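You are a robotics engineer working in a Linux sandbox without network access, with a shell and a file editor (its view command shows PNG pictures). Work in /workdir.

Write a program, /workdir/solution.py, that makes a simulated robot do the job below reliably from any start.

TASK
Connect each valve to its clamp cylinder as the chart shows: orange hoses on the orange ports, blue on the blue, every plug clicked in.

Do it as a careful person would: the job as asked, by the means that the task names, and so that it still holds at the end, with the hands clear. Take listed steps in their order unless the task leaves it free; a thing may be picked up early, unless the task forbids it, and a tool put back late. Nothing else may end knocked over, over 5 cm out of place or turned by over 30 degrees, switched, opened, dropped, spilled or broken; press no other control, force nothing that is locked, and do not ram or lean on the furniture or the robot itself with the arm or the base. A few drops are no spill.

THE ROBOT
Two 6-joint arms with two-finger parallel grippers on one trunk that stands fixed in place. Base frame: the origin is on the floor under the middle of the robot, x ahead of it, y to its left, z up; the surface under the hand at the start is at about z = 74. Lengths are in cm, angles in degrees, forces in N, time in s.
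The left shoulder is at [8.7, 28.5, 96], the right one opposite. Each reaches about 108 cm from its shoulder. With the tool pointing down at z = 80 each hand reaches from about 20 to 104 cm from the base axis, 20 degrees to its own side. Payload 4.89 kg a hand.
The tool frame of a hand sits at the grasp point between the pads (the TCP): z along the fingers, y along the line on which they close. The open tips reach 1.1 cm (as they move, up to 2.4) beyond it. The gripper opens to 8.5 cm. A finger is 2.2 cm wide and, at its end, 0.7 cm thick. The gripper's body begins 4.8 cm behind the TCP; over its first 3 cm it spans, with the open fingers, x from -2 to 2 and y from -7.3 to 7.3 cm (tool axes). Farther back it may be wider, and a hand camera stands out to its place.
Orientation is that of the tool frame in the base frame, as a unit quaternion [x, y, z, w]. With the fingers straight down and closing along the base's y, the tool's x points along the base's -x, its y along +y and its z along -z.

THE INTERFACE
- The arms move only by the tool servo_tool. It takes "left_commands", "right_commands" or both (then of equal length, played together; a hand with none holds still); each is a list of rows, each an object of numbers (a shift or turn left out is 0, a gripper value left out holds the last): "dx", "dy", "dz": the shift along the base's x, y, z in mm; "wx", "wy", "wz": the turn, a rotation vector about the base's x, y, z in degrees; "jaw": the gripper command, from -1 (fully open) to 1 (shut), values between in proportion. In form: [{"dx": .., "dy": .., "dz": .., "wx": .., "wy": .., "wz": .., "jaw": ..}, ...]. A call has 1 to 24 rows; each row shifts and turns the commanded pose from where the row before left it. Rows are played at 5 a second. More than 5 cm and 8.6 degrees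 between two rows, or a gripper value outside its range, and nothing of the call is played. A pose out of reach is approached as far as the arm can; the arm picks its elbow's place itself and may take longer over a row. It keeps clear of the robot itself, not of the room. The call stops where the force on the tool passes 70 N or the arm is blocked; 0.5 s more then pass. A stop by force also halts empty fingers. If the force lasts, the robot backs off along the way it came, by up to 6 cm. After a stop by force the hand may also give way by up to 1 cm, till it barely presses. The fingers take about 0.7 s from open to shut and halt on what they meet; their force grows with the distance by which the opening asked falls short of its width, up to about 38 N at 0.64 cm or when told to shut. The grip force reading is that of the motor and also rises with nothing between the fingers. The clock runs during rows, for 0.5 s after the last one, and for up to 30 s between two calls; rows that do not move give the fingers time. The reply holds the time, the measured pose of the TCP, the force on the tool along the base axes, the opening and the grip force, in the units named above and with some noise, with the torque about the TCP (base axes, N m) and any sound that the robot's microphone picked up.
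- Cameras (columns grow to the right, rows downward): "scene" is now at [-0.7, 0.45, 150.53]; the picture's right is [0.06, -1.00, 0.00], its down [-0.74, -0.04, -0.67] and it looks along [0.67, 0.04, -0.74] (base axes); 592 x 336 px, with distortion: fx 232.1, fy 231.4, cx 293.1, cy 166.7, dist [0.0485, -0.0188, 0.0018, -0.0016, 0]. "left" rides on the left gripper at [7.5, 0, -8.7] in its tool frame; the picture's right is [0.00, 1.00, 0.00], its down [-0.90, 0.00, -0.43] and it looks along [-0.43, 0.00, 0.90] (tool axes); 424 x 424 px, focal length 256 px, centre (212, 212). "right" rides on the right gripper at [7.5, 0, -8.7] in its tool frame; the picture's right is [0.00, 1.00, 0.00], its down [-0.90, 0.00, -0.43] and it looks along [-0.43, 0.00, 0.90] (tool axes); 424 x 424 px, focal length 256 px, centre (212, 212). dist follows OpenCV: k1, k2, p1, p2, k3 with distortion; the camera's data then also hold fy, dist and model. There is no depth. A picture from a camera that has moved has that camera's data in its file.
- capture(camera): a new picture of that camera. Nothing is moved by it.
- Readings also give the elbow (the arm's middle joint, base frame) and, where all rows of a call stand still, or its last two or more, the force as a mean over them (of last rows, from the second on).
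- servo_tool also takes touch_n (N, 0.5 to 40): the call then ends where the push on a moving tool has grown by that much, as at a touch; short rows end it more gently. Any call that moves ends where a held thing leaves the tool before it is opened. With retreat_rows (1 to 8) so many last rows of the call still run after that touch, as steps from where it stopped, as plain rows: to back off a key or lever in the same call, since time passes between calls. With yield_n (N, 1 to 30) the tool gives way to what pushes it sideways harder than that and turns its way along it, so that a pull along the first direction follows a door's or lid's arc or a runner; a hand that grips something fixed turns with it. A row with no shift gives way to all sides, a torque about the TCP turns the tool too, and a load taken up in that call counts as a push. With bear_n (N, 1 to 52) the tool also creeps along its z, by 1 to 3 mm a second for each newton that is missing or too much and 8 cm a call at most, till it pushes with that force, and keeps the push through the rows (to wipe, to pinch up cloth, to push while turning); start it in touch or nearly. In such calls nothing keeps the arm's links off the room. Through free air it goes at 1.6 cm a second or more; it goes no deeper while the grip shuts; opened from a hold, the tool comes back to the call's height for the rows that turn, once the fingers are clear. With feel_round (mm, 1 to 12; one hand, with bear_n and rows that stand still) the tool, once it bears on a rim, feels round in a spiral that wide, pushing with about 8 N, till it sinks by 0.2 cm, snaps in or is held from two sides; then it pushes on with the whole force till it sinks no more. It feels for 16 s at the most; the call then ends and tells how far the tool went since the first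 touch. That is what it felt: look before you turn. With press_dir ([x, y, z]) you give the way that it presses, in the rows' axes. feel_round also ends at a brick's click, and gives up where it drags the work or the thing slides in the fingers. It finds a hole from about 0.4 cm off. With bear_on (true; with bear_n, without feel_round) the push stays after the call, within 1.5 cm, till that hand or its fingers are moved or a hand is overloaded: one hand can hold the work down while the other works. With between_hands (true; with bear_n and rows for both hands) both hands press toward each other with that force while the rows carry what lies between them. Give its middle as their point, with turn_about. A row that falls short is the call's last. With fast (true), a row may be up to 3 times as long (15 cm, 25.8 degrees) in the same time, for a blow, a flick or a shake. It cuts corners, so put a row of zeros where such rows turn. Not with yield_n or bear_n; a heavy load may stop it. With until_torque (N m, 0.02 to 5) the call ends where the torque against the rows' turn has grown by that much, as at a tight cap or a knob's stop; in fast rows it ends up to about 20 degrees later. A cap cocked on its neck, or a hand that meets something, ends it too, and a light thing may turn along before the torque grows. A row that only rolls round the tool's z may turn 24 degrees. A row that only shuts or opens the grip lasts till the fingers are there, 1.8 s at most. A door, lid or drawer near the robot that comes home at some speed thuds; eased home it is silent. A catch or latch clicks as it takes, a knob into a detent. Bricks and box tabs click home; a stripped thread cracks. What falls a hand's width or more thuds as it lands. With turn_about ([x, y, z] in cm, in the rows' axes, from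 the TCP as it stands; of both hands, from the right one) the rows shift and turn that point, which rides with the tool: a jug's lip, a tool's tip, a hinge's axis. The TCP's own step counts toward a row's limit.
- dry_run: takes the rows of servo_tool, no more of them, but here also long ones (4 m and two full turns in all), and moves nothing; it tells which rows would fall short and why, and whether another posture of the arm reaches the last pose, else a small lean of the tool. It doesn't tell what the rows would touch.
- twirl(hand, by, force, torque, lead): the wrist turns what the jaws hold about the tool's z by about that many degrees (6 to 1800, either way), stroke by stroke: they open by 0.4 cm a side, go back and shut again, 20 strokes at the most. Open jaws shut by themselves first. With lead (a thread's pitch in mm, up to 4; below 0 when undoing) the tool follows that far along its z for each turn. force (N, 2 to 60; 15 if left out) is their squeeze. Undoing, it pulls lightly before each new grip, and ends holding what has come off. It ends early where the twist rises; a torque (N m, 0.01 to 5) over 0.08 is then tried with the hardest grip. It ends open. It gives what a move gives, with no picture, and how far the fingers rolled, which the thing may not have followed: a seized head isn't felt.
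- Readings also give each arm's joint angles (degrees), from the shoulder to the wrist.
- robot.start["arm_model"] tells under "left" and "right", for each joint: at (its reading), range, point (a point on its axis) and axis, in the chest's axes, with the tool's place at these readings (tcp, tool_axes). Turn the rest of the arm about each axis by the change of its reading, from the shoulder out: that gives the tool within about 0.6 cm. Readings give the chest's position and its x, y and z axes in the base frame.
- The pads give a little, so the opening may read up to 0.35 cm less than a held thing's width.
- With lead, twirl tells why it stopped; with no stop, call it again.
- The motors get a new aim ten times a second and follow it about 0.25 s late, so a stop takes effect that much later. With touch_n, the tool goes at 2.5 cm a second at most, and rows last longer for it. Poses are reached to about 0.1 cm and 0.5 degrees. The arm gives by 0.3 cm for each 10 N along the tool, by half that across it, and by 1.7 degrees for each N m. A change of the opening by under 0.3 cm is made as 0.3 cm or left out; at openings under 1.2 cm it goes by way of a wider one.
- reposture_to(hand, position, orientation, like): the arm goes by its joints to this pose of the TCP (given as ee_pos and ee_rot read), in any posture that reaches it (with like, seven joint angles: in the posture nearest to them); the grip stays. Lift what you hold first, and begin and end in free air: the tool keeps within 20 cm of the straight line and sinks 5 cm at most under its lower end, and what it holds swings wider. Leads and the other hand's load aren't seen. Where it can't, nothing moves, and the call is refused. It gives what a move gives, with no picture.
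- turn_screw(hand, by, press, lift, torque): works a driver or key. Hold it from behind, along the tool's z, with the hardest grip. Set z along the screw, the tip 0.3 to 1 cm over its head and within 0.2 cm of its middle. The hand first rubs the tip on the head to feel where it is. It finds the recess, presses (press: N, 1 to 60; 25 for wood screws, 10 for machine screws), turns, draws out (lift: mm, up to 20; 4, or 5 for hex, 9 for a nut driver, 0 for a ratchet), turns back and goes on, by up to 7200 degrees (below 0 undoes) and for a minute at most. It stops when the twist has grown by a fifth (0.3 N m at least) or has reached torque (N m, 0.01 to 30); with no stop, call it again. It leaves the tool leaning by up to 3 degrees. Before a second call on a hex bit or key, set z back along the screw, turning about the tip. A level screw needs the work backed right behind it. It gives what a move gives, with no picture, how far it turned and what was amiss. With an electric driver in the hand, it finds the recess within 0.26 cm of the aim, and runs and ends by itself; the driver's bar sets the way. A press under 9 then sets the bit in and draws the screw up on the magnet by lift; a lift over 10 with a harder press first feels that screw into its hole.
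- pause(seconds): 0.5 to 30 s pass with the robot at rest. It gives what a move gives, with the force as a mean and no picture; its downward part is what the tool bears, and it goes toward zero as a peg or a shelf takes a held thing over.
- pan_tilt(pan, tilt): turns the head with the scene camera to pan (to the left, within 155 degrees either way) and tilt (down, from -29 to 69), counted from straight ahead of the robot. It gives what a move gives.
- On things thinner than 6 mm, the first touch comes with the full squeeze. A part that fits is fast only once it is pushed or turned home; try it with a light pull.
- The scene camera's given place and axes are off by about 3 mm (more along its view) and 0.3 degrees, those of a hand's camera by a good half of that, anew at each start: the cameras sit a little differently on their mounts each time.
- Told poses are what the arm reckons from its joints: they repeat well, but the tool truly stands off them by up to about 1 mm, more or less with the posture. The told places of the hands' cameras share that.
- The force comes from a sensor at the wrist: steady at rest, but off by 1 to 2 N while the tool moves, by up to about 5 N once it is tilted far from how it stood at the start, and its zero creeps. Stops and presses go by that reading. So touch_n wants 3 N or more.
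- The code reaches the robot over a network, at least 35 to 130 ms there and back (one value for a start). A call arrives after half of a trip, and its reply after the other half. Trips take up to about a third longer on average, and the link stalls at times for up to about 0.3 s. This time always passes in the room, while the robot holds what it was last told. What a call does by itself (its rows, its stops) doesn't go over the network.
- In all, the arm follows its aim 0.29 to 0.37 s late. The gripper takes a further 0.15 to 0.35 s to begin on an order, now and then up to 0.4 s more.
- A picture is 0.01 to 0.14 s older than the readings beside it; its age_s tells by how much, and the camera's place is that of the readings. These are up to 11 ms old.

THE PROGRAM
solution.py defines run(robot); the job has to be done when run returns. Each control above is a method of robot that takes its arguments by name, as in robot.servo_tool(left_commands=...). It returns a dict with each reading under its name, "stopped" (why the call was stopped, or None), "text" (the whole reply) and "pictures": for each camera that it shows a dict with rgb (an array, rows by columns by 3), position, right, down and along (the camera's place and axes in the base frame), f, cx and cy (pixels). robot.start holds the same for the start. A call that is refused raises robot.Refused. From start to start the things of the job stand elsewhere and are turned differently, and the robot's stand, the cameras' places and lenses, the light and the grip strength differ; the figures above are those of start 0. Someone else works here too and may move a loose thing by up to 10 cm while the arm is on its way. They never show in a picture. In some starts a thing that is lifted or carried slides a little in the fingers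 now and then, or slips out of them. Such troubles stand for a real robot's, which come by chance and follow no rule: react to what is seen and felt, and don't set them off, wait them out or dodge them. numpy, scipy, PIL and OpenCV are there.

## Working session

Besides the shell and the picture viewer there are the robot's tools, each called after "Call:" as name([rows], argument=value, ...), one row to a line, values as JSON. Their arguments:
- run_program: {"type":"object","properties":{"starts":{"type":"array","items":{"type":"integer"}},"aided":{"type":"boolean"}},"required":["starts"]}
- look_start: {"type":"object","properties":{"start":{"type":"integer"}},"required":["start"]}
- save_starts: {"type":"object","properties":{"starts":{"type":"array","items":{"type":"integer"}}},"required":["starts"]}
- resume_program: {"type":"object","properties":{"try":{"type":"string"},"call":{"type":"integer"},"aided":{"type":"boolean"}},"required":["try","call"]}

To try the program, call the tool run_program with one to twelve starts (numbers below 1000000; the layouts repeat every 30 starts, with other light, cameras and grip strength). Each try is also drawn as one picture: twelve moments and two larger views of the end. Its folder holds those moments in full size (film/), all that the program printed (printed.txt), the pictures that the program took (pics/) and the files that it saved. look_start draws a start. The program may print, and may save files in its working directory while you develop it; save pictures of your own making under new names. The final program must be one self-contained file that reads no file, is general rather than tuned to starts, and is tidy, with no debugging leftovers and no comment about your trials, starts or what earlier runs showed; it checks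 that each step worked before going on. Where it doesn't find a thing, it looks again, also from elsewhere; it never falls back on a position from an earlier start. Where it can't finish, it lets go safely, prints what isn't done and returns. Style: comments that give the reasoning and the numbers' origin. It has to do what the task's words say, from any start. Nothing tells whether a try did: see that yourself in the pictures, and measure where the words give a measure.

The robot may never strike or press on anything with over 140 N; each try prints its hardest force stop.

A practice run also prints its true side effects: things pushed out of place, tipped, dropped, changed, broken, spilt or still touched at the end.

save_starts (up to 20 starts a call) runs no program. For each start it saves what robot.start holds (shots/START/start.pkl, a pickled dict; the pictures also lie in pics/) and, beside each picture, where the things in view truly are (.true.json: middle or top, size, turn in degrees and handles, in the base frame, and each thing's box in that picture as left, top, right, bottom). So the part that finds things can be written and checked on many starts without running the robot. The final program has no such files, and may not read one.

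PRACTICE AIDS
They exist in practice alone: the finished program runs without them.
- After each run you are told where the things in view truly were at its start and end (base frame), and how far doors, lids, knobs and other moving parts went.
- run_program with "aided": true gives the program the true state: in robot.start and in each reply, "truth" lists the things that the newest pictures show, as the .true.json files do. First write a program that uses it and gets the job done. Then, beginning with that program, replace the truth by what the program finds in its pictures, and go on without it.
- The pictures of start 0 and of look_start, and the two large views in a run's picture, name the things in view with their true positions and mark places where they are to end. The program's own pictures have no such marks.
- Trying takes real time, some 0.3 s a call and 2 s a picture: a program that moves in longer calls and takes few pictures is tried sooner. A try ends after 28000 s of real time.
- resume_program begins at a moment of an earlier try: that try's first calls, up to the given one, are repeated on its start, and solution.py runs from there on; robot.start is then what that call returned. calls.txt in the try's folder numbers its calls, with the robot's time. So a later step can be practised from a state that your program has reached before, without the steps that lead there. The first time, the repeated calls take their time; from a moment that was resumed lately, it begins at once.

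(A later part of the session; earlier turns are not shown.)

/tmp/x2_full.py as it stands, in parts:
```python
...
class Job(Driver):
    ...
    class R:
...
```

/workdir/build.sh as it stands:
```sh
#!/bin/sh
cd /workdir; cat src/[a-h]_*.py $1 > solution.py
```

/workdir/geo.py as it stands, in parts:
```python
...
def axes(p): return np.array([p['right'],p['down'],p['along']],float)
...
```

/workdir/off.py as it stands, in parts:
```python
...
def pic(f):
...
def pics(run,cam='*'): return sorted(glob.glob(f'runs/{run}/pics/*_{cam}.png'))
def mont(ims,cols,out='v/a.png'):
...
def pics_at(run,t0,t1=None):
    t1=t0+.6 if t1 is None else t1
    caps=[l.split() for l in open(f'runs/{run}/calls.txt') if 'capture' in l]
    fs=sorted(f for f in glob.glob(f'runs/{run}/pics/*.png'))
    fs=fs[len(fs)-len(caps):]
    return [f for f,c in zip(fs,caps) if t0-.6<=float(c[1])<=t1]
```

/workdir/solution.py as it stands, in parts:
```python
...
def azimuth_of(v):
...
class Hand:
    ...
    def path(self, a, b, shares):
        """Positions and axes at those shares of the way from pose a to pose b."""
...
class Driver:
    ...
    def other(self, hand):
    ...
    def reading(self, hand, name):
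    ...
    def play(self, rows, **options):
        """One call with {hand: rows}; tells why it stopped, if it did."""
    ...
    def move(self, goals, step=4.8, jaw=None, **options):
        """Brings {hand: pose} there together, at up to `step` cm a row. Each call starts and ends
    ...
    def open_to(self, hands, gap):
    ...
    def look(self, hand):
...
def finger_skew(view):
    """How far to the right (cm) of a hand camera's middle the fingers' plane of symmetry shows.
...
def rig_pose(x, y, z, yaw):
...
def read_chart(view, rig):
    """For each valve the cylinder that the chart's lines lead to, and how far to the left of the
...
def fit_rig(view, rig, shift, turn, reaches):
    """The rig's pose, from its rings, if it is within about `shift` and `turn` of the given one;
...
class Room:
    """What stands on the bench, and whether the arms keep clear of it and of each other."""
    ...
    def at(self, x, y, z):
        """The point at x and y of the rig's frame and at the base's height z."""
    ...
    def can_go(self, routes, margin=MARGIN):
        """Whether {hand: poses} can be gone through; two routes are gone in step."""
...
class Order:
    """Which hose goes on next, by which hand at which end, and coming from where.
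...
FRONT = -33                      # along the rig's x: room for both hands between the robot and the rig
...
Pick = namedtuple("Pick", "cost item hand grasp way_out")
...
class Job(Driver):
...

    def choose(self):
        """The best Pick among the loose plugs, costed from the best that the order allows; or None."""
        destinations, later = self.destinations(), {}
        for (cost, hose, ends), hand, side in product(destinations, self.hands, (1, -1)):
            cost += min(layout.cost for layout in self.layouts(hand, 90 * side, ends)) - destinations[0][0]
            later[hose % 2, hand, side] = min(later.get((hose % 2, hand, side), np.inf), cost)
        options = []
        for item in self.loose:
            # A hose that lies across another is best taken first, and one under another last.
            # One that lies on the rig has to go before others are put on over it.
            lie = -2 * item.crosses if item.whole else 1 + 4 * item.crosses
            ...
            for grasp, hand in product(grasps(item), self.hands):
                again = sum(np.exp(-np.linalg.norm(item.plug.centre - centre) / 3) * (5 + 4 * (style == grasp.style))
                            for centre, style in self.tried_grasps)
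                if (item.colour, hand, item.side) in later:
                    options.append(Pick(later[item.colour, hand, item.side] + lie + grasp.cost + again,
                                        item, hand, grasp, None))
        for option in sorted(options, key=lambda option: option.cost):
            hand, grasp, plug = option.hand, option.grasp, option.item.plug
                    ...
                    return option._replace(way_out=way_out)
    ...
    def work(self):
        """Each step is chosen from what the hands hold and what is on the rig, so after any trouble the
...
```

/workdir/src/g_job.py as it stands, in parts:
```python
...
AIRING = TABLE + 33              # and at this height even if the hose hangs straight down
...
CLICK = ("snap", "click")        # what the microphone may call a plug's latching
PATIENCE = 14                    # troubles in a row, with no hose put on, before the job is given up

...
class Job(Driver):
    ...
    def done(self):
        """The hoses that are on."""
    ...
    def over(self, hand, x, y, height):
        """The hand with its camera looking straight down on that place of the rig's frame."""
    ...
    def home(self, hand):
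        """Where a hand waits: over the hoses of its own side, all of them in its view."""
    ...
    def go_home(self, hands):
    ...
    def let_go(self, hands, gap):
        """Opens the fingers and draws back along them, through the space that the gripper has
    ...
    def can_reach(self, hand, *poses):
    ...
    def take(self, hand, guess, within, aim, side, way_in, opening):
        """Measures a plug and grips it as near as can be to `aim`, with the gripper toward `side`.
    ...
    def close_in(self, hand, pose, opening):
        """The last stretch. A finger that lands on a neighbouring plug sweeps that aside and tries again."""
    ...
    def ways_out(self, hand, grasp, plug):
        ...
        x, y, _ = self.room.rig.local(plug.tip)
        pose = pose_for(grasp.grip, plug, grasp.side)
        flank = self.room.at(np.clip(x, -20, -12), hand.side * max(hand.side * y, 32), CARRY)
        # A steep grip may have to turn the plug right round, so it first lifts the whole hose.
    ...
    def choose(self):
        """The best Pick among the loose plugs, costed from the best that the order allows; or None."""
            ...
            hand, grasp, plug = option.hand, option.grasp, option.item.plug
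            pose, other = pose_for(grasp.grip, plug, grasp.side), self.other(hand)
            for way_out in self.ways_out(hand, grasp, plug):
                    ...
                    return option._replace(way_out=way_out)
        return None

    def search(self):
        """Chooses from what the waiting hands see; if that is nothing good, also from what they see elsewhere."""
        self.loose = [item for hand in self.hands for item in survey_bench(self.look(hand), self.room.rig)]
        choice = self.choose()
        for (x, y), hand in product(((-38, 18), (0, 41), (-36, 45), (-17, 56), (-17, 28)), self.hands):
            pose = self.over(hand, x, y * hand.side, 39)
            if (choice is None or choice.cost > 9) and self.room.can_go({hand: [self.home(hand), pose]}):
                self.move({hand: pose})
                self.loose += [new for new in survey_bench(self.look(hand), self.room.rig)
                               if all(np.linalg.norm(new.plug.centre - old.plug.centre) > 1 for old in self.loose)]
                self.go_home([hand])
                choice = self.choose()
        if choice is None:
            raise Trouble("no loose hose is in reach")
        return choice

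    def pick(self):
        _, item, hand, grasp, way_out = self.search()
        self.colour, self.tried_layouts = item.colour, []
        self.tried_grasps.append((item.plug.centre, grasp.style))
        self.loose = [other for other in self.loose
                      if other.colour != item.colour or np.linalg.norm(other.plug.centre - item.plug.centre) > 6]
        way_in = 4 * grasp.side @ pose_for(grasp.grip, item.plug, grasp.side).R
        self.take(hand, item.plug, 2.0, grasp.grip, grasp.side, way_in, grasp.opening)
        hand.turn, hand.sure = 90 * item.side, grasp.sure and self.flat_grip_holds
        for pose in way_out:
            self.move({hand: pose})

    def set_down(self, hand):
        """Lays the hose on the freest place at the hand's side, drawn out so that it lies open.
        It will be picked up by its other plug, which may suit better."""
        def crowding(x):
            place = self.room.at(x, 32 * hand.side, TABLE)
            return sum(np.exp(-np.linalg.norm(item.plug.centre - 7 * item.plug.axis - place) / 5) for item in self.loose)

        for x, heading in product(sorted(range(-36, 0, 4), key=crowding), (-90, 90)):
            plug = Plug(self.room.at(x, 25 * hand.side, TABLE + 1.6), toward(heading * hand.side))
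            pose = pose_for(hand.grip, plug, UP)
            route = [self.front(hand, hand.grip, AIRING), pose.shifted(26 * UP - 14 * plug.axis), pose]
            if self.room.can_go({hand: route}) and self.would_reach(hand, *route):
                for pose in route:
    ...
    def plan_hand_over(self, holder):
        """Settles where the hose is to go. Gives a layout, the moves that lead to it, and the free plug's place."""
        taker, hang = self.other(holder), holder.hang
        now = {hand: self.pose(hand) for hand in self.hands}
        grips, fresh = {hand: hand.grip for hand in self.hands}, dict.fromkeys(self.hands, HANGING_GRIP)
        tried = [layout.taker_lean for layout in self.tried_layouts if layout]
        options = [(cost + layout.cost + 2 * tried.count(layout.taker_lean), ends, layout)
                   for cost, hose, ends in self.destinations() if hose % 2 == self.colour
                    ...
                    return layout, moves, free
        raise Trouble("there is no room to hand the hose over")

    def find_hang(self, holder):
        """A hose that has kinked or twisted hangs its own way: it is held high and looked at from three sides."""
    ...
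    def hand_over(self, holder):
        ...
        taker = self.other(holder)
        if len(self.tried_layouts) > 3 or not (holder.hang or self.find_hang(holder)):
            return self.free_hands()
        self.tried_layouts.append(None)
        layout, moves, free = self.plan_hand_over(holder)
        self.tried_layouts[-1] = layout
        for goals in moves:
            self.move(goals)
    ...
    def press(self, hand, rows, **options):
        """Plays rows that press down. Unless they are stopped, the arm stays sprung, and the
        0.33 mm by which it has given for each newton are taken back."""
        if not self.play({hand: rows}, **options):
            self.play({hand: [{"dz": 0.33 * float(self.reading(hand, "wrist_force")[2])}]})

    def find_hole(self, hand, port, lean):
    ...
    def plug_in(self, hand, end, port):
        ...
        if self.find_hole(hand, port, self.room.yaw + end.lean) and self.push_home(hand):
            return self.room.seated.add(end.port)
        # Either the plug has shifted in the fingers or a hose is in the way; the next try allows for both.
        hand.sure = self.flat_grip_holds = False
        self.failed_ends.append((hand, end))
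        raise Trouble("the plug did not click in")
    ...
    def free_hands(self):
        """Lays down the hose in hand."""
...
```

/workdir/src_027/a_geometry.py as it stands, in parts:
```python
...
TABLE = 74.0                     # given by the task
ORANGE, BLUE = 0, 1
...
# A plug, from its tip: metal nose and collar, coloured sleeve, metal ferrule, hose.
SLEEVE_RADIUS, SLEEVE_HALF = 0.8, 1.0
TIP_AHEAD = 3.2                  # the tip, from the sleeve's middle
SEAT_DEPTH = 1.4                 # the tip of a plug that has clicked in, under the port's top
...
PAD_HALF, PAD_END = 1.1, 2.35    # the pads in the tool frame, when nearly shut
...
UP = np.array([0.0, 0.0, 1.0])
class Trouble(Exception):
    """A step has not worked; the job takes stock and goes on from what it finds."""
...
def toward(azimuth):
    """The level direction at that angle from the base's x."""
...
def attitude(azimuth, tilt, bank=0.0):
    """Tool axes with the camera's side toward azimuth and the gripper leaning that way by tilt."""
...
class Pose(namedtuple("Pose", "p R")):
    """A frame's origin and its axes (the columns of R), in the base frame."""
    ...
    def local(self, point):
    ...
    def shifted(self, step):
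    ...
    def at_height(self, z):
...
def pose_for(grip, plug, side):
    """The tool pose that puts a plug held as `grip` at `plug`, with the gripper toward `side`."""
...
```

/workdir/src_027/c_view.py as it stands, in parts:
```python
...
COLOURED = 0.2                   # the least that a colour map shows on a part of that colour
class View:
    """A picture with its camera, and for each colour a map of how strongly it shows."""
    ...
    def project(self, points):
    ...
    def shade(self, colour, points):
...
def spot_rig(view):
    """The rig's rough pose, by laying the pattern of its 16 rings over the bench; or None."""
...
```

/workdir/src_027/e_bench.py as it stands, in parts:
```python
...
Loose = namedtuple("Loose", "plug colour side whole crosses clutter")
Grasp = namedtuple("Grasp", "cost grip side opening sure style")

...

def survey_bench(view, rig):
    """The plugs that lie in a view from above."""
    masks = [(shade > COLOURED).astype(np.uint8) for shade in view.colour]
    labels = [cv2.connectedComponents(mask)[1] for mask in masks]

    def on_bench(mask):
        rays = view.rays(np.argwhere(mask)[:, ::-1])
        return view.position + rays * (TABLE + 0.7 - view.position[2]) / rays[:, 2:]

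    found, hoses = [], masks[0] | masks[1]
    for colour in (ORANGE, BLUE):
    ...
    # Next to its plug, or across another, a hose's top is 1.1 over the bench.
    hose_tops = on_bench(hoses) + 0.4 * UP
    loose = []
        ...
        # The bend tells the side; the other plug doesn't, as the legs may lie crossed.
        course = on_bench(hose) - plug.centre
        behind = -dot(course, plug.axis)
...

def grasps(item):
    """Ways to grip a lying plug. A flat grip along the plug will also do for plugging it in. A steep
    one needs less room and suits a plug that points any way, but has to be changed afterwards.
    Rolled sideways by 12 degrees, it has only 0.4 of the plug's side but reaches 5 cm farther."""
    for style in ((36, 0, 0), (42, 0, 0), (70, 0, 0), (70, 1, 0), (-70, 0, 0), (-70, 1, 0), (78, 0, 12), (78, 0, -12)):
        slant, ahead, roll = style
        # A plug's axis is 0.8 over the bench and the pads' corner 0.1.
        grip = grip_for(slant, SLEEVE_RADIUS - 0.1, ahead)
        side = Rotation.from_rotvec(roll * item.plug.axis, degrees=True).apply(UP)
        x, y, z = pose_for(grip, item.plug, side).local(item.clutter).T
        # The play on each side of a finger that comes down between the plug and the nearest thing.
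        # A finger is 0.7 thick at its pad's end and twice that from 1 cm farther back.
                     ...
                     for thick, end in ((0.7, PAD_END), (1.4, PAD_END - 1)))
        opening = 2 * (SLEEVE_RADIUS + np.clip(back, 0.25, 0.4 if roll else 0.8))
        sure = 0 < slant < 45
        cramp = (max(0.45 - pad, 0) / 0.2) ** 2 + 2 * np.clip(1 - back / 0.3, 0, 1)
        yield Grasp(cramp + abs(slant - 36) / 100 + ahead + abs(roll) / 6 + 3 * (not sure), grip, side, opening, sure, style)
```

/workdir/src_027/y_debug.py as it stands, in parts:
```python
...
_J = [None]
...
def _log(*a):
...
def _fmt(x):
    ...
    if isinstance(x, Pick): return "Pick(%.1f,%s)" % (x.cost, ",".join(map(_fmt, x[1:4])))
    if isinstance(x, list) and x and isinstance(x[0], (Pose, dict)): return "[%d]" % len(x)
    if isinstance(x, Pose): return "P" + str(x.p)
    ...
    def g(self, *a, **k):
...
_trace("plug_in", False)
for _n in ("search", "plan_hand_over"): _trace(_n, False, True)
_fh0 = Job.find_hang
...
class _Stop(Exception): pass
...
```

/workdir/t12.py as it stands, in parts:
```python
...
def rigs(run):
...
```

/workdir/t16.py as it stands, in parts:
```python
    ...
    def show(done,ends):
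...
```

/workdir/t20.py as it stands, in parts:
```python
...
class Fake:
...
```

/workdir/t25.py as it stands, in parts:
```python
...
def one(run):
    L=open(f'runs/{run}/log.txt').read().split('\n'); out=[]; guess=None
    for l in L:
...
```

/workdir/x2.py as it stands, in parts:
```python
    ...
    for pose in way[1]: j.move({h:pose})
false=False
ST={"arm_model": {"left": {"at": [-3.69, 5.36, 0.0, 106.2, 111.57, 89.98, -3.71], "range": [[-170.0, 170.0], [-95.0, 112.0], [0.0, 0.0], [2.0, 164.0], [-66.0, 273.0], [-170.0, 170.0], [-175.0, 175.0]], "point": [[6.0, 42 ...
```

```bash
cd /workdir && python - <<'E'
def sub(f,a,b):
    s=open(f).read(); assert s.count(a)==1,(f,a,s.count(a)); open(f,'w').write(s.replace(a,b))
G='src/g_job.py'; B='src/e_bench.py'; C='src/c_view.py'; A='src/a_geometry.py'
# --- seating push
sub(G,'''        """Plays rows that press down. Unless they are stopped, the arm stays sprung, and the
        0.33 mm by which it has given for each newton are taken back."""
        if not self.play({hand: rows}, **options):
            self.play({hand: [{"dz": 0.33 * float(self.reading(hand, "wrist_force")[2])}]})
''','''        """Plays rows that press down. Unless they are stopped, the arm stays sprung, by 0.33 mm for
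        each newton. That is eased to 6 N, which is more than the sensor's error, so that it never pulls."""
        if not self.play({hand: rows}, **options):
            self.play({hand: [{"dz": 0.33 * (float(self.reading(hand, "wrist_force")[2]) - 6)}]})
''')
sub(G,'''            return self.room.seated.add(end.port)
''','''            self.room.seated.add(end.port)
            # The latch has 0.2 of play, so the plug is left pressed to the bottom of it.
            return self.press(hand, [{}] * 3, bear_n=18, press_dir=[0, 0, -1])
''')
# --- no plan: lay down
sub(G,'''        """Settles where the hose is to go. Gives a layout, the moves that lead to it, and the free plug's place."""
''','''        """Settles where the hose is to go. Gives a layout, the moves that lead to it, and the free
        plug's place; or None if the arms have no room for any."""
''')
sub(G,'''        tried = [layout.taker_lean for layout in self.tried_layouts if layout]
''','''        tried = [layout.taker_lean for layout in self.tried_layouts]
''')
sub(G,'''        raise Trouble("there is no room to hand the hose over")
''','''        return None
''')
sub(G,'''        if len(self.tried_layouts) > 3 or not (holder.hang or self.find_hang(holder)):
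            return self.free_hands()
        self.tried_layouts.append(None)
        layout, moves, free = self.plan_hand_over(holder)
        self.tried_layouts[-1] = layout
''','''        plan = len(self.tried_layouts) < 4 and (holder.hang or self.find_hang(holder)) and self.plan_hand_over(holder)
        if not plan:
            return self.free_hands()
        layout, moves, free = plan
        self.tried_layouts.append(layout)
''')
sub(G,"PATIENCE = 14  ","PATIENCE = 18  ")
# --- grasps without roll
sub(B,'"cost grip side opening sure style"','"cost grip opening sure style"')
sub(B,'''    one needs less room and suits a plug that points any way, but has to be changed afterwards.
    Rolled sideways by 12 degrees, it has only 0.4 of the plug's side but reaches 5 cm farther."""
    for style in ((36, 0, 0), (42, 0, 0), (70, 0, 0), (70, 1, 0), (-70, 0, 0), (-70, 1, 0), (78, 0, 12), (78, 0, -12)):
        slant, ahead, roll = style
''','''    one needs less room and suits a plug that points any way, but has to be changed afterwards."""
    for slant, ahead in ((36, 0), (42, 0), (70, 0), (70, 1), (-70, 0), (-70, 1)):
''')
sub(B,'''        side = Rotation.from_rotvec(roll * item.plug.axis, degrees=True).apply(UP)
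        x, y, z = pose_for(grip, item.plug, side).local(item.clutter).T
''','''        x, y, z = pose_for(grip, item.plug, UP).local(item.clutter).T
''')
sub(B,"np.clip(back, 0.25, 0.4 if roll else 0.8)","np.clip(back, 0.25, 0.8)")
sub(B,"ahead + abs(roll) / 6 + 3 * (not sure), grip, side, opening, sure, style)","ahead + 3 * (not sure), grip, opening, sure, (slant, ahead))")
sub(B,'''    def on_bench(mask):
        rays = view.rays(np.argwhere(mask)[:, ::-1])
        return view.position + rays * (TABLE + 0.7 - view.position[2]) / rays[:, 2:]

''','')
sub(B,'''def survey_bench(view, rig):''','''def on_bench(view, mask, height):
    """The points at that height over the bench which the pixels of a mask show."""
    rays = view.rays(np.argwhere(mask)[:, ::-1])
    return view.position + rays * (TABLE + height - view.position[2]) / rays[:, 2:]


def survey_bench(view, rig):''')
sub(B,'''    labels = [cv2.connectedComponents(mask)[1] for mask in masks]

    found''','''    labels = [cv2.connectedComponents(mask)[1] for mask in masks]
    found''')
sub(B,"on_bench(hoses) + 0.4 * UP","on_bench(view, hoses, 0.7) + 0.4 * UP")
sub(B,"on_bench(hose) - plug","on_bench(view, hose, 0.7) - plug")
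sub(B,'''def grasps(item):''','''def spot_tubes(view, colour):
    """Places, 1 cm apart, where a view from above shows a straight piece of hose with room for a finger
    on each side: (point, azimuth)."""
    points = on_bench(view, view.colour[colour] > COLOURED, HOSE_RADIUS)
    points = points[np.unique(np.round(points), axis=0, return_index=True)[1]]
    azimuths = np.arange(0, 180, 10.0)
    frames = np.stack([toward(azimuths), toward(azimuths + 90)], 1)
    tube, beside = (np.array(list(product((-1.2, 0, 1.2), across))) @ frames for across in ((0,), (-1.6, -1, 1, 1.6)))
    for point in points:
        fit = view.shade(colour, point + tube).min(1)
        fit *= np.maximum(*(view.shade(any_colour, point + beside) for any_colour in (ORANGE, BLUE))).max(1) < COLOURED
        if fit.max() > COLOURED:
            yield point, azimuths[fit.argmax()]


def grasps(item):''')
sub(A,'''SLEEVE_RADIUS, SLEEVE_HALF = 0.8, 1.0
''','''SLEEVE_RADIUS, SLEEVE_HALF, HOSE_RADIUS = 0.8, 1.0, 0.3
''')
sub(G,"pose = pose_for(grasp.grip, plug, grasp.side)\n        flank","pose = pose_for(grasp.grip, plug, UP)\n        flank")
sub(G,"pose_for(grasp.grip, plug, grasp.side), self.other(hand)","pose_for(grasp.grip, plug, UP), self.other(hand)")
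s=open(G).read()
a=s.index("    def search(self):"); b=s.index("        self.colour, self.tried_layouts = item.colour, []")
s=s[:a]+'''    def search(self):
        """Chooses from what the waiting hands see; if that is nothing good, also from what they see
        elsewhere. Gives the choice, if any, and the views."""
        views = [self.look(hand) for hand in self.hands]
        self.loose = [item for view in views for item in survey_bench(view, self.room.rig)]
        choice = self.choose()
        for (x, y), hand in product(((-38, 18), (0, 41), (-36, 45), (-17, 56), (-17, 28)), self.hands):
            pose = self.over(hand, x, y * hand.side, 39)
            if (choice is None or choice.cost > 9) and self.room.can_go({hand: [self.home(hand), pose]}):
                self.move({hand: pose})
                views.append(self.look(hand))
                self.loose += [new for new in survey_bench(views[-1], self.room.rig)
                               if all(np.linalg.norm(new.plug.centre - old.plug.centre) > 1 for old in self.loose)]
                self.go_home([hand])
                choice = self.choose()
        return choice, views

    def draw_out(self, views, colours, near):
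        """Where no plug can be got at, a hose is pinched by its tube, as close to `near` as can be,
        and laid out on the freest place at the side. Tells whether that was done."""
        tubes = [tube for view, colour in product(views, colours) for tube in spot_tubes(view, colour)]
        tubes.sort(key=lambda tube: np.linalg.norm(tube[0] - near))
        for (point, azimuth), hand, turn in product(tubes, self.hands, (0, 180)):
            pose, x = Pose(point + (PAD_END - HOSE_RADIUS + 0.15) * UP, attitude(azimuth + turn, 0)), self.free_places(hand)[0]
            route = [pose.shifted(4 * UP), pose, pose.shifted(14 * UP),
                     Pose(self.room.at(x, 24 * hand.side, AIRING), pose.R),
                     Pose(self.room.at(x, 42 * hand.side, TABLE + 4), pose.R)]
            if self.can_reach(hand, self.home(hand), *route):
                self.move({hand: route[0]}, jaw=2.4)
                self.move({hand: pose}, step=0.4, touch_n=8)
                self.open_to([hand], 0)
                if abs(self.reading(hand, "finger_gap") - 2 * HOSE_RADIUS) > 0.4:
                    raise Trouble("the fingers shut on no hose")
                for pose in route[2:]:
                    self.move({hand: pose}, step=3.0)
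                self.let_go([hand], 4.0)
                self.go_home([hand])
                return True
        return False

    def pick(self):
        choice, views = self.search()
        if choice is None:
            if self.draw_out(views, (ORANGE, BLUE), self.room.rig.p):
                return
            raise Trouble("no loose hose is in reach")
        _, item, hand, grasp, way_out = choice
        # From this cost on, a finger has no play beside the plug.
        if grasp.cost > 7 and self.draw_out(views, [item.colour], item.plug.centre - 7 * item.plug.axis):
            return
'''+s[b:]
open(G,'w').write(s)
sub(G,'''        way_in = 4 * grasp.side @ pose_for(grasp.grip, item.plug, grasp.side).R
        self.take(hand, item.plug, 2.0, grasp.grip, grasp.side, way_in, grasp.opening)
''','''        self.take(hand, item.plug, 2.0, grasp.grip, UP, 4 * UP @ pose_for(grasp.grip, item.plug, UP).R, grasp.opening)
''')
sub(G,'''    def set_down(self, hand):
        """Lays the hose on the freest place at the hand's side, drawn out so that it lies open.
        It will be picked up by its other plug, which may suit better."""
        def crowding(x):
            place = self.room.at(x, 32 * hand.side, TABLE)
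            return sum(np.exp(-np.linalg.norm(item.plug.centre - 7 * item.plug.axis - place) / 5) for item in self.loose)

        for x, heading in product(sorted(range(-36, 0, 4), key=crowding), (-90, 90)):
''','''    def free_places(self, hand):
        """Places along the rig's x to lay a hose down at that hand's side, the freest first."""
        def crowding(x):
            place = self.room.at(x, 32 * hand.side, TABLE)
            return sum(np.exp(-np.linalg.norm(item.plug.centre - 7 * item.plug.axis - place) / 5) for item in self.loose)

        return sorted(range(-36, 0, 4), key=crowding)

    def set_down(self, hand):
        """Lays the hose down, drawn out so that it lies open. It will be picked up by its other
        plug, which may suit better."""
        for x, heading in product(self.free_places(hand), (-90, 90)):
''')
E
sed -i 's/for _n in ("search", "plan_hand_over"): _trace(_n, False, True)/for _n in ("search", "plan_hand_over", "draw_out"): _trace(_n, False, True)/' src/y_debug.py
sed -i 's/    if isinstance(x, list) and x and isinstance(x\[0\], (Pose, dict)): return/    if isinstance(x, list) and x and isinstance(x[0], (Pose, dict, View)): return/' src/y_debug.py
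./build.sh src/y_debug.py && cat > t28.py <<'E'
from off import *
import pickle,time
import solution
from solution import *
exec(open('t20.py').read().split('SB=')[0].split('from solution import *')[1])
ims=[]
for run,t0,t1,s in (('027_start38',926,975,8),('027_start4',1352,1400,4),('027_start0',1000,1051,0),('027_start4',1110,1160,4)):
  j=Job(Fake(s)); solution._J[0]=j
  v0=View(pic(pics(run,'right')[1])); rig=spot_rig(v0); rig=fit_rig(v0,rig,.5,1,(5,3,2))[0].at_height(79); print(rig.p)
  j.room=Room(rig); j.room.chart=(-21,21); j.order=Order(j.room,j.hands,(2,0,3,1)); j.go_home(j.hands)
  j.room.seated=set(range(16))-{7,11}
  views=[View(pic(f)) for f in pics_at(run,t0,t1)]
  j.loose=[i for v in views for i in survey_bench(v,rig)]
  t=time.time()
  P=[]; m0=j.move
  def mv(g,**k): P.extend((h.name,p) for h,p in g.items()); return m0(g,**k)
  j.move=mv; j.reading0=j.reading
  j.reading=lambda h,n: np.array(0.6) if n=='finger_gap' else j.reading0(h,n)
  r=j.draw_out(views,(0,1),rig.p); print(r,time.time()-t,[(h,p.p.round(1).tolist()) for h,p in P[:5]])
  best=sorted(views,key=lambda v:-sum(len(list(spot_tubes(v,c))) for c in (0,1)))[:3]
  for v in best:
    im=v.rgb.astype(np.uint8).copy()
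    for c in (0,1):
      for p,a in spot_tubes(v,c):
        q=v.project(np.array([p-toward(a+90)*.8,p+toward(a+90)*.8])).round().astype(int); cv2.line(im,tuple(q[0].tolist()),tuple(q[1].tolist()),(255,255,0),1)
    if r: cv2.circle(im,tuple(v.project(P[1][1].p-2.2*UP).round().astype(int).tolist()),8,(255,0,0),1)
    ims.append(im[:300])
mont(ims,3)
E
python t28.py
```

```text
[ 80.1  -10.11  79.  ]
True 2.182777166366577 [('left', [51.1, -1.5, 80.5]), ('left', [51.1, -1.5, 76.5]), ('left', [51.1, -1.5, 90.5]), ('left', [76.2, 13.9, 107.0]), ('left', [76.2, 31.9, 78.0])]
[84.67 -4.87 79.  ]
True 1.6817517280578613 [('right', [73.5, -26.5, 80.5]), ('right', [73.5, -26.5, 76.5]), ('right', [73.5, -26.5, 90.5]), ('right', [48.7, -28.9, 107.0]), ('right', [48.7, -46.9, 78.0])]
[74.84  4.87 79.  ]
True 1.6731007099151611 [('left', [32.5, -12.2, 80.5]), ('left', [32.5, -12.2, 76.5]), ('left', [32.5, -12.2, 90.5]), ('left', [70.8, 28.9, 107.0]), ('left', [70.8, 46.9, 78.0])]
[84.67 -4.87 79.  ]
True 1.3071212768554688 [('right', [73.7, -26.6, 80.5]), ('right', [73.7, -26.6, 76.5]), ('right', [73.7, -26.6, 90.5]), ('right', [48.7, -28.9, 107.0]), ('right', [48.7, -46.9, 78.0])]
```

View /workdir/v/a.png

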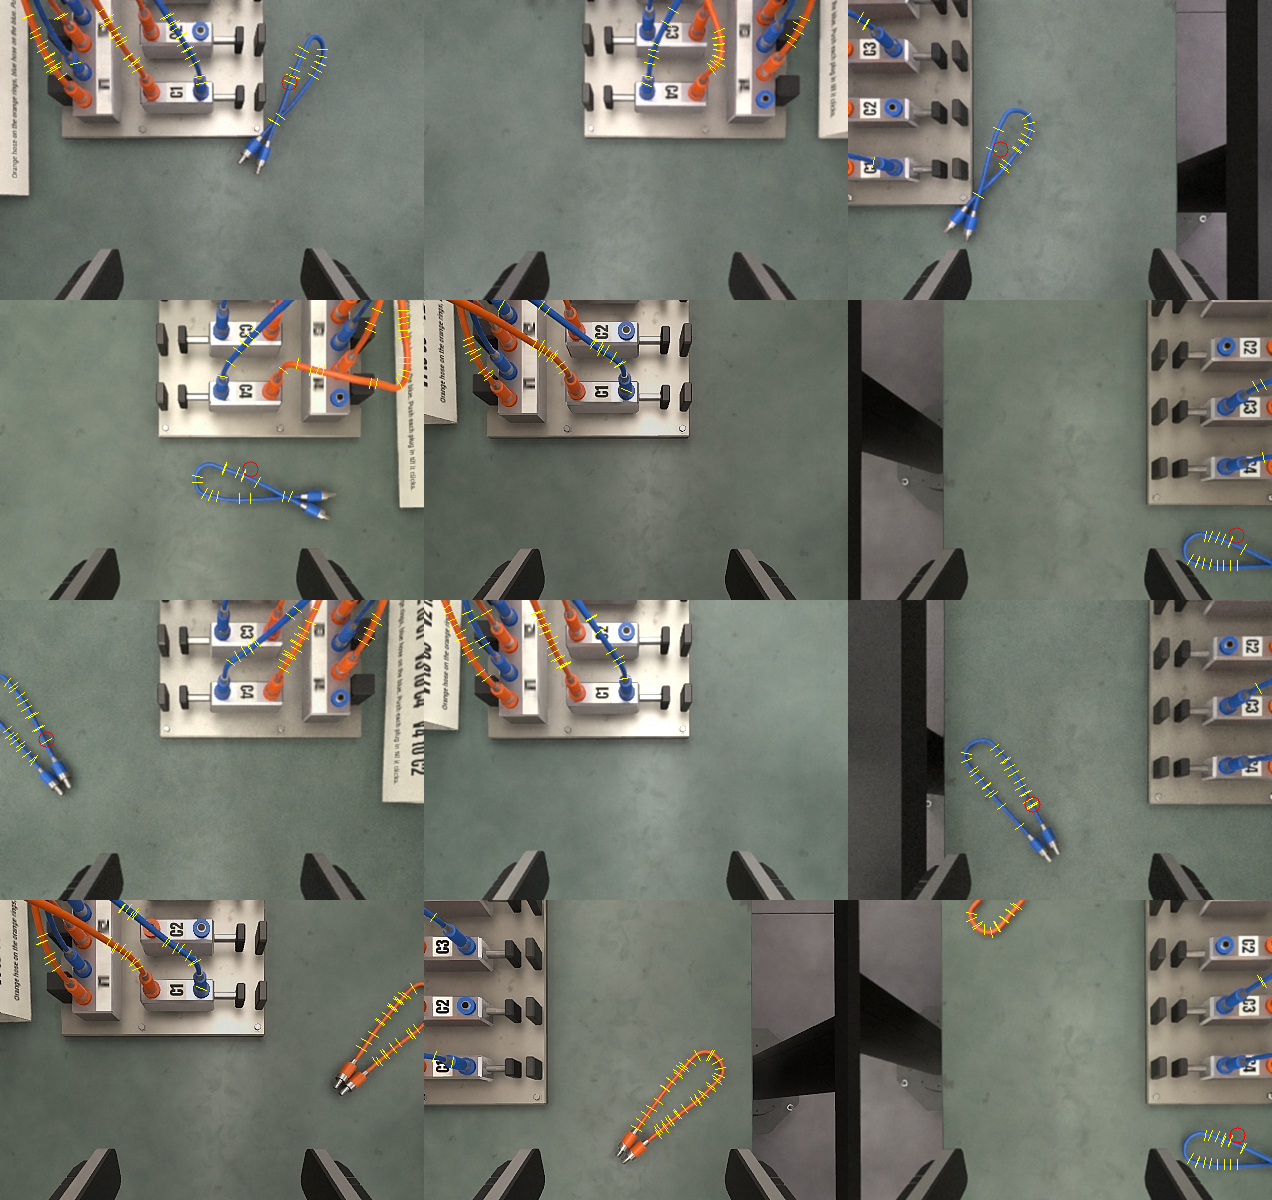

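```bash
cd /workdir && cat > ed.py <<'E'
def sub(f,a,b):
    s=open(f).read(); assert s.count(a)==1,(f,a,s.count(a)); open(f,'w').write(s.replace(a,b))
def between(f,a,b,new):
    s=open(f).read(); i=s.index(a); k=s.index(b,i); open(f,'w').write(s[:i]+new+s[k:])
A,ARM,C,D,B,F,G=['src/'+n+'.py' for n in 'a_geometry b_arms c_view d_vision e_bench f_plan g_job'.split()]
E
python - <<'E'
from ed import *
sub(G,'''                again = sum(np.exp(-np.linalg.norm(item.plug.centre - centre) / 3) * (5 + 4 * (style == grasp.style))
                            for centre, style in self.tried_grasps)
                if (item.colour, hand, item.side) in later:
                    options.append(Pick(later[item.colour, hand, item.side] + lie + grasp.cost + again,
                                        item, hand, grasp, None))
''','''                if (item.colour, hand, item.side) in later:
                    cost = later[item.colour, hand, item.side] + lie + grasp.cost
                    options.append(Pick(cost + self.tried(item.plug.centre, grasp.style), item, hand, grasp, None))
''')
sub(G,'''    def choose(self):''','''    def tried(self, place, style):
        """What a grasp costs for being like those that have been tried."""
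        return sum(np.exp(-np.linalg.norm(place - its_place) / 3) * (5 + 4 * (style == its_style))
                   for its_place, its_style in self.tried_grasps)

    def choose(self):''')
between(G,"        tubes.sort(key","                self.move({hand: route[0]}, jaw=2.4)",'''        tubes.sort(key=lambda tube: np.linalg.norm(tube[0] - near) + self.tried(tube[0], "tube"))
        for (point, azimuth), turn in product(tubes, (0, 180)):
            hand = self.left if self.room.rig.local(point)[1] > 0 else self.right
            # The pads end 0.15 over the bench. What hangs from them is taken round the rig's corner.
            pose = Pose(point + (PAD_END + 0.15 - HOSE_RADIUS) * UP, attitude(azimuth + turn, 0))
            place = self.free_places(hand)[0]
            route = [pose.shifted(4 * UP), pose, pose.shifted(14 * UP)] + [
                Pose(self.room.at(x, y * hand.side, z), pose.R)
                for x, y, z in ((FRONT, 26, AIRING), (place, 26, AIRING - 8), (place, 42, TABLE + 4))]
            if self.can_reach(hand, *route):
                self.tried_grasps.append((point, "tube"))
''')
E
./build.sh src/y_debug.py; python t28.py
cat > mkres.py <<'E'
# mkres.py RUN TIME NHOSES -> src/z_resume.py ; prints the call number
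from off import *
import pickle
from solution import *
run,t,n=sys.argv[1],float(sys.argv[2]),int(sys.argv[3]); s=int(run.split('start')[1])
calls=[l.split() for l in open(f'runs/{run}/calls.txt') if l.split()[0].rstrip(':').isdigit()]
call=[c for c in calls if float(c[1])<=t+.05 and 'servo' in ' '.join(c)][-1]; print(call[:4])
st=pickle.load(open(f'shots/{s}/start.pkl','rb')) if os.path.exists(f'shots/{s}') else None
sh={};rigs=[]
for h in('right','left'):
    v=View(pic(pics(run,h)[1])); k=finger_skew(v); v.position-=k*v.axes[0]; r=fit_rig(v,spot_rig(v),.5,1,(5,3,2))[0]; sh[h]=[float(-k),0,float(r.p[2]-79)]; rigs.append(np.r_[r.p[:2],79,azimuth_of(r.R[:,0])])
rig=np.mean(rigs,0); links,m=read_chart(View(pic(pics(run,'left')[2])),rig_pose(*rig))
seated=set(); last=None
for l in open(f'runs/{run}/log.txt'):
    w=l.split()
    try:
        if float(w[0])>t: break
    except Exception: continue
    if w[1]=='connect': cur=set()
    if w[1]=='plug_in' and len(w)>3: last=int(w[3][1:].split(',')[0])
    if w[1]=='SEAT':
        cur.add(last)
        if len(cur)==2: seated|=cur
print(sorted(seated),rig,sh)
open('src/z_resume.py','w').write(f'''
false=False
_ST={json.dumps({k:st[k] for k in ("arm_model","chest position")})}
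def run(robot):
    global _LIMIT
    _LIMIT=robot.start["time_s"]+700
    robot.start.update(robot.pause(seconds=0.5)); robot.start.update(_ST)
    j=Job(robot); _J[0]=j
    j.room=Room(rig_pose(*{rig.tolist()})); j.room.chart=({m}-21,{m}+21); j.order=Order(j.room,j.hands,{tuple(map(int,links))}); j.room.seated={seated or 'set()'}
    for h in j.hands: h.lens_shift=np.array({sh}[h.name])
    goal=len(j.done())+{n}; s0=j.step
    def step():
        if len(j.done())>=goal and goal<8: raise _Stop("enough")
        s0()
    j.step=step
    try: j.work()
    except Exception as e: _log(_tb.format_exc()); print("EXC",repr(e))
    print("done",len(j.done()))
''')
E
head -3 runs/027_start38/calls.txt; ls shots/38 2>&1
```

```text
[ 80.1  -10.11  79.  ]
True 1.0790998935699463 [('left', [51.1, -1.5, 80.5]), ('left', [51.1, -1.5, 76.5]), ('left', [51.1, -1.5, 90.5]), ('left', [47.2, 16.0, 107.0]), ('left', [76.2, 15.9, 99.0])]
[84.67 -4.87 79.  ]
True 0.7324316501617432 [('right', [73.5, -26.5, 80.5]), ('right', [73.5, -26.5, 76.5]), ('right', [73.5, -26.5, 90.5]), ('right', [51.7, -30.9, 107.0]), ('right', [48.7, -30.9, 99.0])]
[74.84  4.87 79.  ]
True 1.0369043350219727 [('right', [32.5, -12.2, 80.5]), ('right', [32.5, -12.2, 76.5]), ('right', [32.5, -12.2, 90.5]), ('right', [41.9, -21.2, 107.0]), ('right', [70.9, -21.1, 99.0])]
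[84.67 -4.87 79.  ]
True 1.2131054401397705 [('right', [73.7, -26.6, 80.5]), ('right', [73.7, -26.6, 76.5]), ('right', [73.7, -26.6, 90.5]), ('right', [51.7, -30.9, 107.0]), ('right', [48.7, -30.9, 99.0])]
1 4.5 s servo_tool
2 7.7 s servo_tool
3 7.7 s capture
ls: cannot access 'shots/38': No such file or directory
```

Call:
save_starts(starts=[38])

```text
shots/38: start.pkl, pics/000_scene.true.json, pics/000_right.true.json, pics/000_left.true.json
```

```bash
cd /workdir && python mkres.py 027_start38 926.6 1 && ./build.sh "src/y_debug.py src/z_resume.py"
```

```text
['513', '926.6', 's', 'servo_tool']
[0, 1, 2, 3, 4, 5, 6, 8, 9, 10, 12, 13, 14, 15] [ 79.96 -10.04  79.     0.04] {'right': [-0.1742893685960373, 0, 0.22394684339302273], 'left': [-0.01855390893619821, 0, 0.13727282630286197]}
```

Call:
resume_program(try="027_start38", call=513)

```text
start 38: the program ran to its end; ended at 1226 s after 166 calls; force stops 0; side effects: none; picture: runs/029_start38/film.png
truly, at the start (base frame, cm): orange air hose middle [51.0, -43.3, 74.4]; orange hose plug middle [45.5, -33.4, 74.8], turned 17.0 degrees; orange hose plug middle [49.9, -32.1, 74.8], turned 17.0 degrees; blue air hose middle [59.2, 27.1, 74.7]; blue hose plug middle [51.9, 18.6, 74.8], turned 151.0 degrees; blue hose plug middle [55.5, 16.6, 74.9], turned 148.0 degrees; orange air hose middle [62.4, 24.0, 76.2]; orange hose plug middle [62.9, 13.2, 74.8], turned -164.0 degrees; orange hose plug middle [66.8, 14.0, 75.0], turned 115.0 degrees; blue air hose middle [64.7, -43.7, 74.6]; blue hose plug middle [61.6, -32.8, 74.8], turned 6.0 degrees; blue hose plug middle [64.3, -32.9, 74.9], turned 16.0 degrees; orange air hose middle [70.2, -42.1, 74.7]; orange hose plug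 middle [71.0, -31.3, 74.8], turned -17.0 degrees; orange hose plug middle [74.1, -31.5, 74.8], turned -10.0 degrees; blue air hose middle [72.6, 21.3, 74.4]
truly, at the end (base frame, cm): orange air hose middle [74.9, -1.3, 90.9]; orange hose plug middle [79.9, -4.5, 80.1], turned 135.0 degrees; orange hose plug middle [70.8, 2.0, 80.1], turned 128.0 degrees; blue air hose middle [71.4, -14.5, 89.6]; blue hose plug middle [79.8, -22.8, 80.1], turned -87.0 degrees; blue hose plug middle [64.2, -6.0, 80.1], turned -25.0 degrees; orange air hose middle [72.5, -14.9, 88.1]; orange hose plug middle [70.8, -22.0, 80.1], turned 69.0 degrees; orange hose plug middle [79.9, -11.9, 80.1], turned -6.0 degrees; blue air hose middle [72.5, -16.4, 89.8]; blue hose plug middle [79.9, -15.5, 80.2], turned -164.0 degrees; blue hose plug middle [64.2, -22.0, 80.1], turned -152.0 degrees; orange air hose middle [75.3, -12.5, 90.6]; orange hose plug middle [79.9, -19.3, 80.3], turned 96.0 degrees; orange hose plug middle [70.9, -6.0, 80.1], turned 138.0 degrees; blue air hose middle [73.5, -8.1, 89.7]
Trouble: a move ended early: stopped in row 16 (left hand): the force on the tool changed by as much as was asked; the commanded pose now lies on the row's line, as far along as the tool got
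Trouble: a move ended early: stopped in row 16 (left hand): the force on the tool changed by as much as was asked; the commanded pose now lies on the row's line, as far along as the tool got
done 8
```

```bash
cd /workdir && ./lf 029_start38 900 1300 220
```

```text
 927.7 pick 
 927.7 search 
 984.9 -> (None,[12])
 984.9 draw_out 
 999.2 left t8} | r16 touch | F [ 0. -0.7 1.9] tcp [51.08 -5.42 77.03]
 999.2 TROUBLE in draw_out : a move ended early: r16: the force on the tool changed by as much as was asked; the commanded pose now lies on the row's line, as far along as the tool got
 999.2 recover 
 999.2 let_go 
1014.4 pick 
1014.4 search 
1062.0 -> (None,[12])
1062.0 draw_out 
1077.6 left t8} | r16 touch | F [-1. -0.1 2.4] tcp [50.6 1.53 77.04]
1077.6 TROUBLE in draw_out : a move ended early: r16: the force on the tool changed by as much as was asked; the commanded pose now lies on the row's line, as far along as the tool got
1077.6 recover 
1077.6 let_go 
1093.5 pick 
1093.5 search 
1093.5 -> (Pick(8.0,Loose(Plug[53.74 9.73 74.78][ 0.09 1. -0.01],1,side-1,w1,x0),left,Grasp(6.9,slant70,[-1.13 -0. 1.6 ],2.1)),[2])
1108.7 left t5} | None | F [-0.9 -0.3 0.8] tcp [53.78 10.61 76.81]
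1110.0 grip left Plug[-1.14 -0. 1.54][ 0.94 -0. 0.34] gap 1.64 38N off [-0.02 0.14 0.27] axis [ 0.07 0.99 -0.11]
1122.9 hand_over 
1122.9 -> ((135,225,225,0.89),[1],Plug[ 48.31 -12.71 91. ][ 0.11 0.11 -0.99])
1140.8 right t5} | None | F [-0.7 -0.8 1.1] tcp [ 50.83 -15.11 92.15]
1142.3 grip right Plug[-0.08 0. 1.66][ 0.64 -0. 0.77] gap 1.60 38N off [ 3.31 -1.47 0.01] axis [-0.02 0.11 -0.99]
1142.3 hand_over 
1142.3 -> ((270,90,135,0.45),[2],Plug[46.96 -6.31 91. ][-0. -0.16 -0.99])
1147.3 let_go 
1160.3 left t5} | None | F [ 0.8 -2.9 -2.2] tcp [41.1 -8.09 92.75]
1161.9 grip left Plug[-0.11 0. 1.58][ 0.64 -0. 0.76] gap 1.64 38N off [-4.99 -2.72 0.81] axis [ 0.08 -0.16 -0.98]
1161.9 connect 
1169.0 hover left F [ 0.3 -2.7 -1.3] 
1169.0 hover right F [-0.5 0. 0.6] 
1169.0 plug_in left (11,165,0) port off [ 0.01 0.09 -0.1 ]
1174.4 left t19} | r16 touch | F [ 2. -2.6 -0.3] tip [-15.69 4.09 -0.97]
1177.7 left t30} | r14 touch | snap F [-1.1 -2.4 0. ] tip [-15.66 4.08 -1.4 ]
1179.0 left {'bear_n': 18, 'press_dir': [0, 0, -1]} | None | F [-2.7 -0.3 19.2] tip [-15.67 4.06 -1.4 ]
1180.0 SEAT left slant40 [-0.03 0.01 -1.29]
1180.0 plug_in right (7,240,0) port off [-0.05 -0.06 -0.04]
1184.3 right t19} | r11 touch | F [-1.4 0.8 3.1] tip [ -0.01 -12.98 -0.21]
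1190.8 right t19} | r16 touch | F [0.8 3.8 2.2] tip [ 0.13 -12.56 -1.09]
1193.6 right t30} | r11 touch | snap F [ 1.6 2.8 -4.2] tip [ 0.13 -12.55 -1.61]
1194.9 right {'bear_n': 18, 'press_dir': [0, 0, -1]} | None | F [-3. 5.5 21.7] tip [ 0.16 -12.54 -1.6 ]
1195.8 SEAT right slant40 [-0.46 -0.04 -1.56]
1195.8 let_go 
1210.0 inspect
1225.7 INSPECT unseen set()
```

View /workdir/runs/029_start38/film.png

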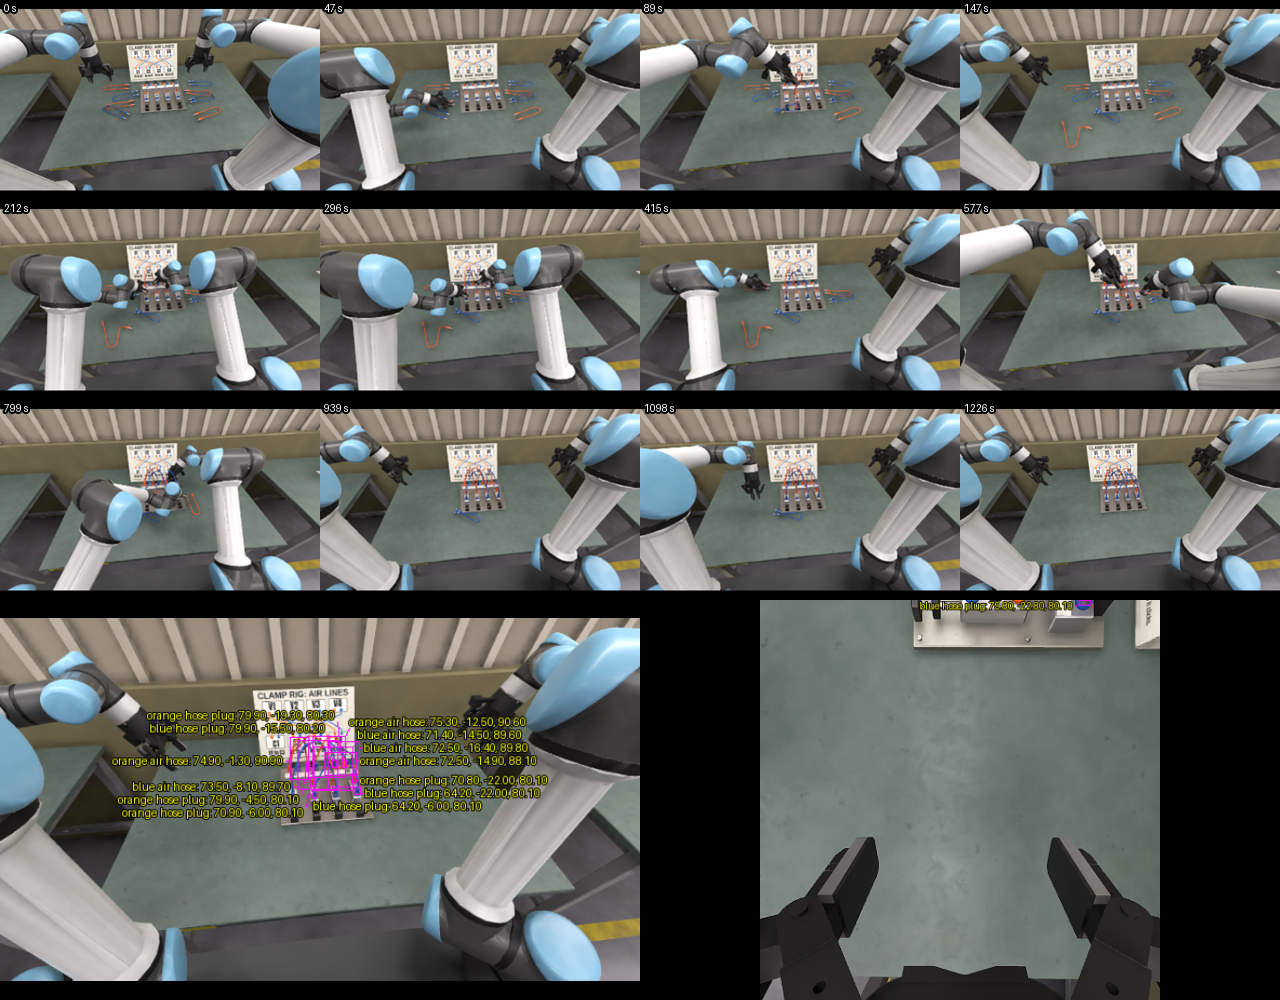

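```bash
cd /workdir && python - <<'E'
from ed import *
between(B,"def spot_tubes","def grasps",'''def spot_tubes(view, colour):
    """Places where a view from above shows a piece of hose with room for a finger on each side, 1 to
    1.7 from its middle, give or take 0.4: (point, azimuth)."""
    depth = cv2.distanceTransform((view.colour[colour] > COLOURED).astype(np.uint8), cv2.DIST_L2, 5)
    points = on_bench(view, (depth > 0) & (depth >= cv2.dilate(depth, np.ones((3, 3)))), HOSE_RADIUS)
    points = points[np.unique(np.round(points / 0.5), axis=0, return_index=True)[1]]
    azimuths = np.arange(0, 180, 10.0)
    frames = np.stack([toward(azimuths), toward(azimuths + 90)], 1)
    tube = np.array([(-0.8, 0), (0.8, 0)]) @ frames
    beside = np.array(list(product(np.linspace(-1.2, 1.2, 5), (-2.1, -1.6, -1.1, 1.1, 1.6, 2.1)))) @ frames
    for point in points:
        clear = np.abs(view.shade(colour, point + beside)).max(1) < COLOURED
        fit = clear * view.shade(colour, point + tube).min(1)
        if fit.max() > COLOURED:
            yield point, azimuths[fit.argmax()]


''')
sub(G,'''                self.move({hand: route[0]}, jaw=2.4)
                self.move({hand: pose}, step=0.4, touch_n=8)
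''','''                self.move({hand: route[0]}, jaw=2.0)
                self.close_in(hand, pose, 2.0)
''')
E
./build.sh src/y_debug.py; python t28.py;  ./build.sh "src/y_debug.py src/z_resume.py"
```

```text
[ 80.1  -10.11  79.  ]
True 2.0094032287597656 [('left', [51.1, -5.2, 80.5]), ('left', [51.1, -5.2, 76.5]), ('left', [51.1, -5.2, 90.5]), ('left', [47.2, 16.0, 107.0]), ('left', [76.2, 15.9, 99.0])]
[84.67 -4.87 79.  ]
True 2.2834441661834717 [('right', [73.7, -26.8, 80.5]), ('right', [73.7, -26.8, 76.5]), ('right', [73.7, -26.8, 90.5]), ('right', [51.7, -30.9, 107.0]), ('right', [48.7, -30.9, 99.0])]
[74.84  4.87 79.  ]
True 2.1195147037506104 [('right', [33.1, -13.3, 80.5]), ('right', [33.1, -13.3, 76.5]), ('right', [33.1, -13.3, 90.5]), ('right', [41.9, -21.2, 107.0]), ('right', [70.9, -21.1, 99.0])]
[84.67 -4.87 79.  ]
True 2.277280807495117 [('right', [74.3, -27.0, 80.5]), ('right', [74.3, -27.0, 76.5]), ('right', [74.3, -27.0, 90.5]), ('right', [51.7, -30.9, 107.0]), ('right', [48.7, -30.9, 99.0])]
```

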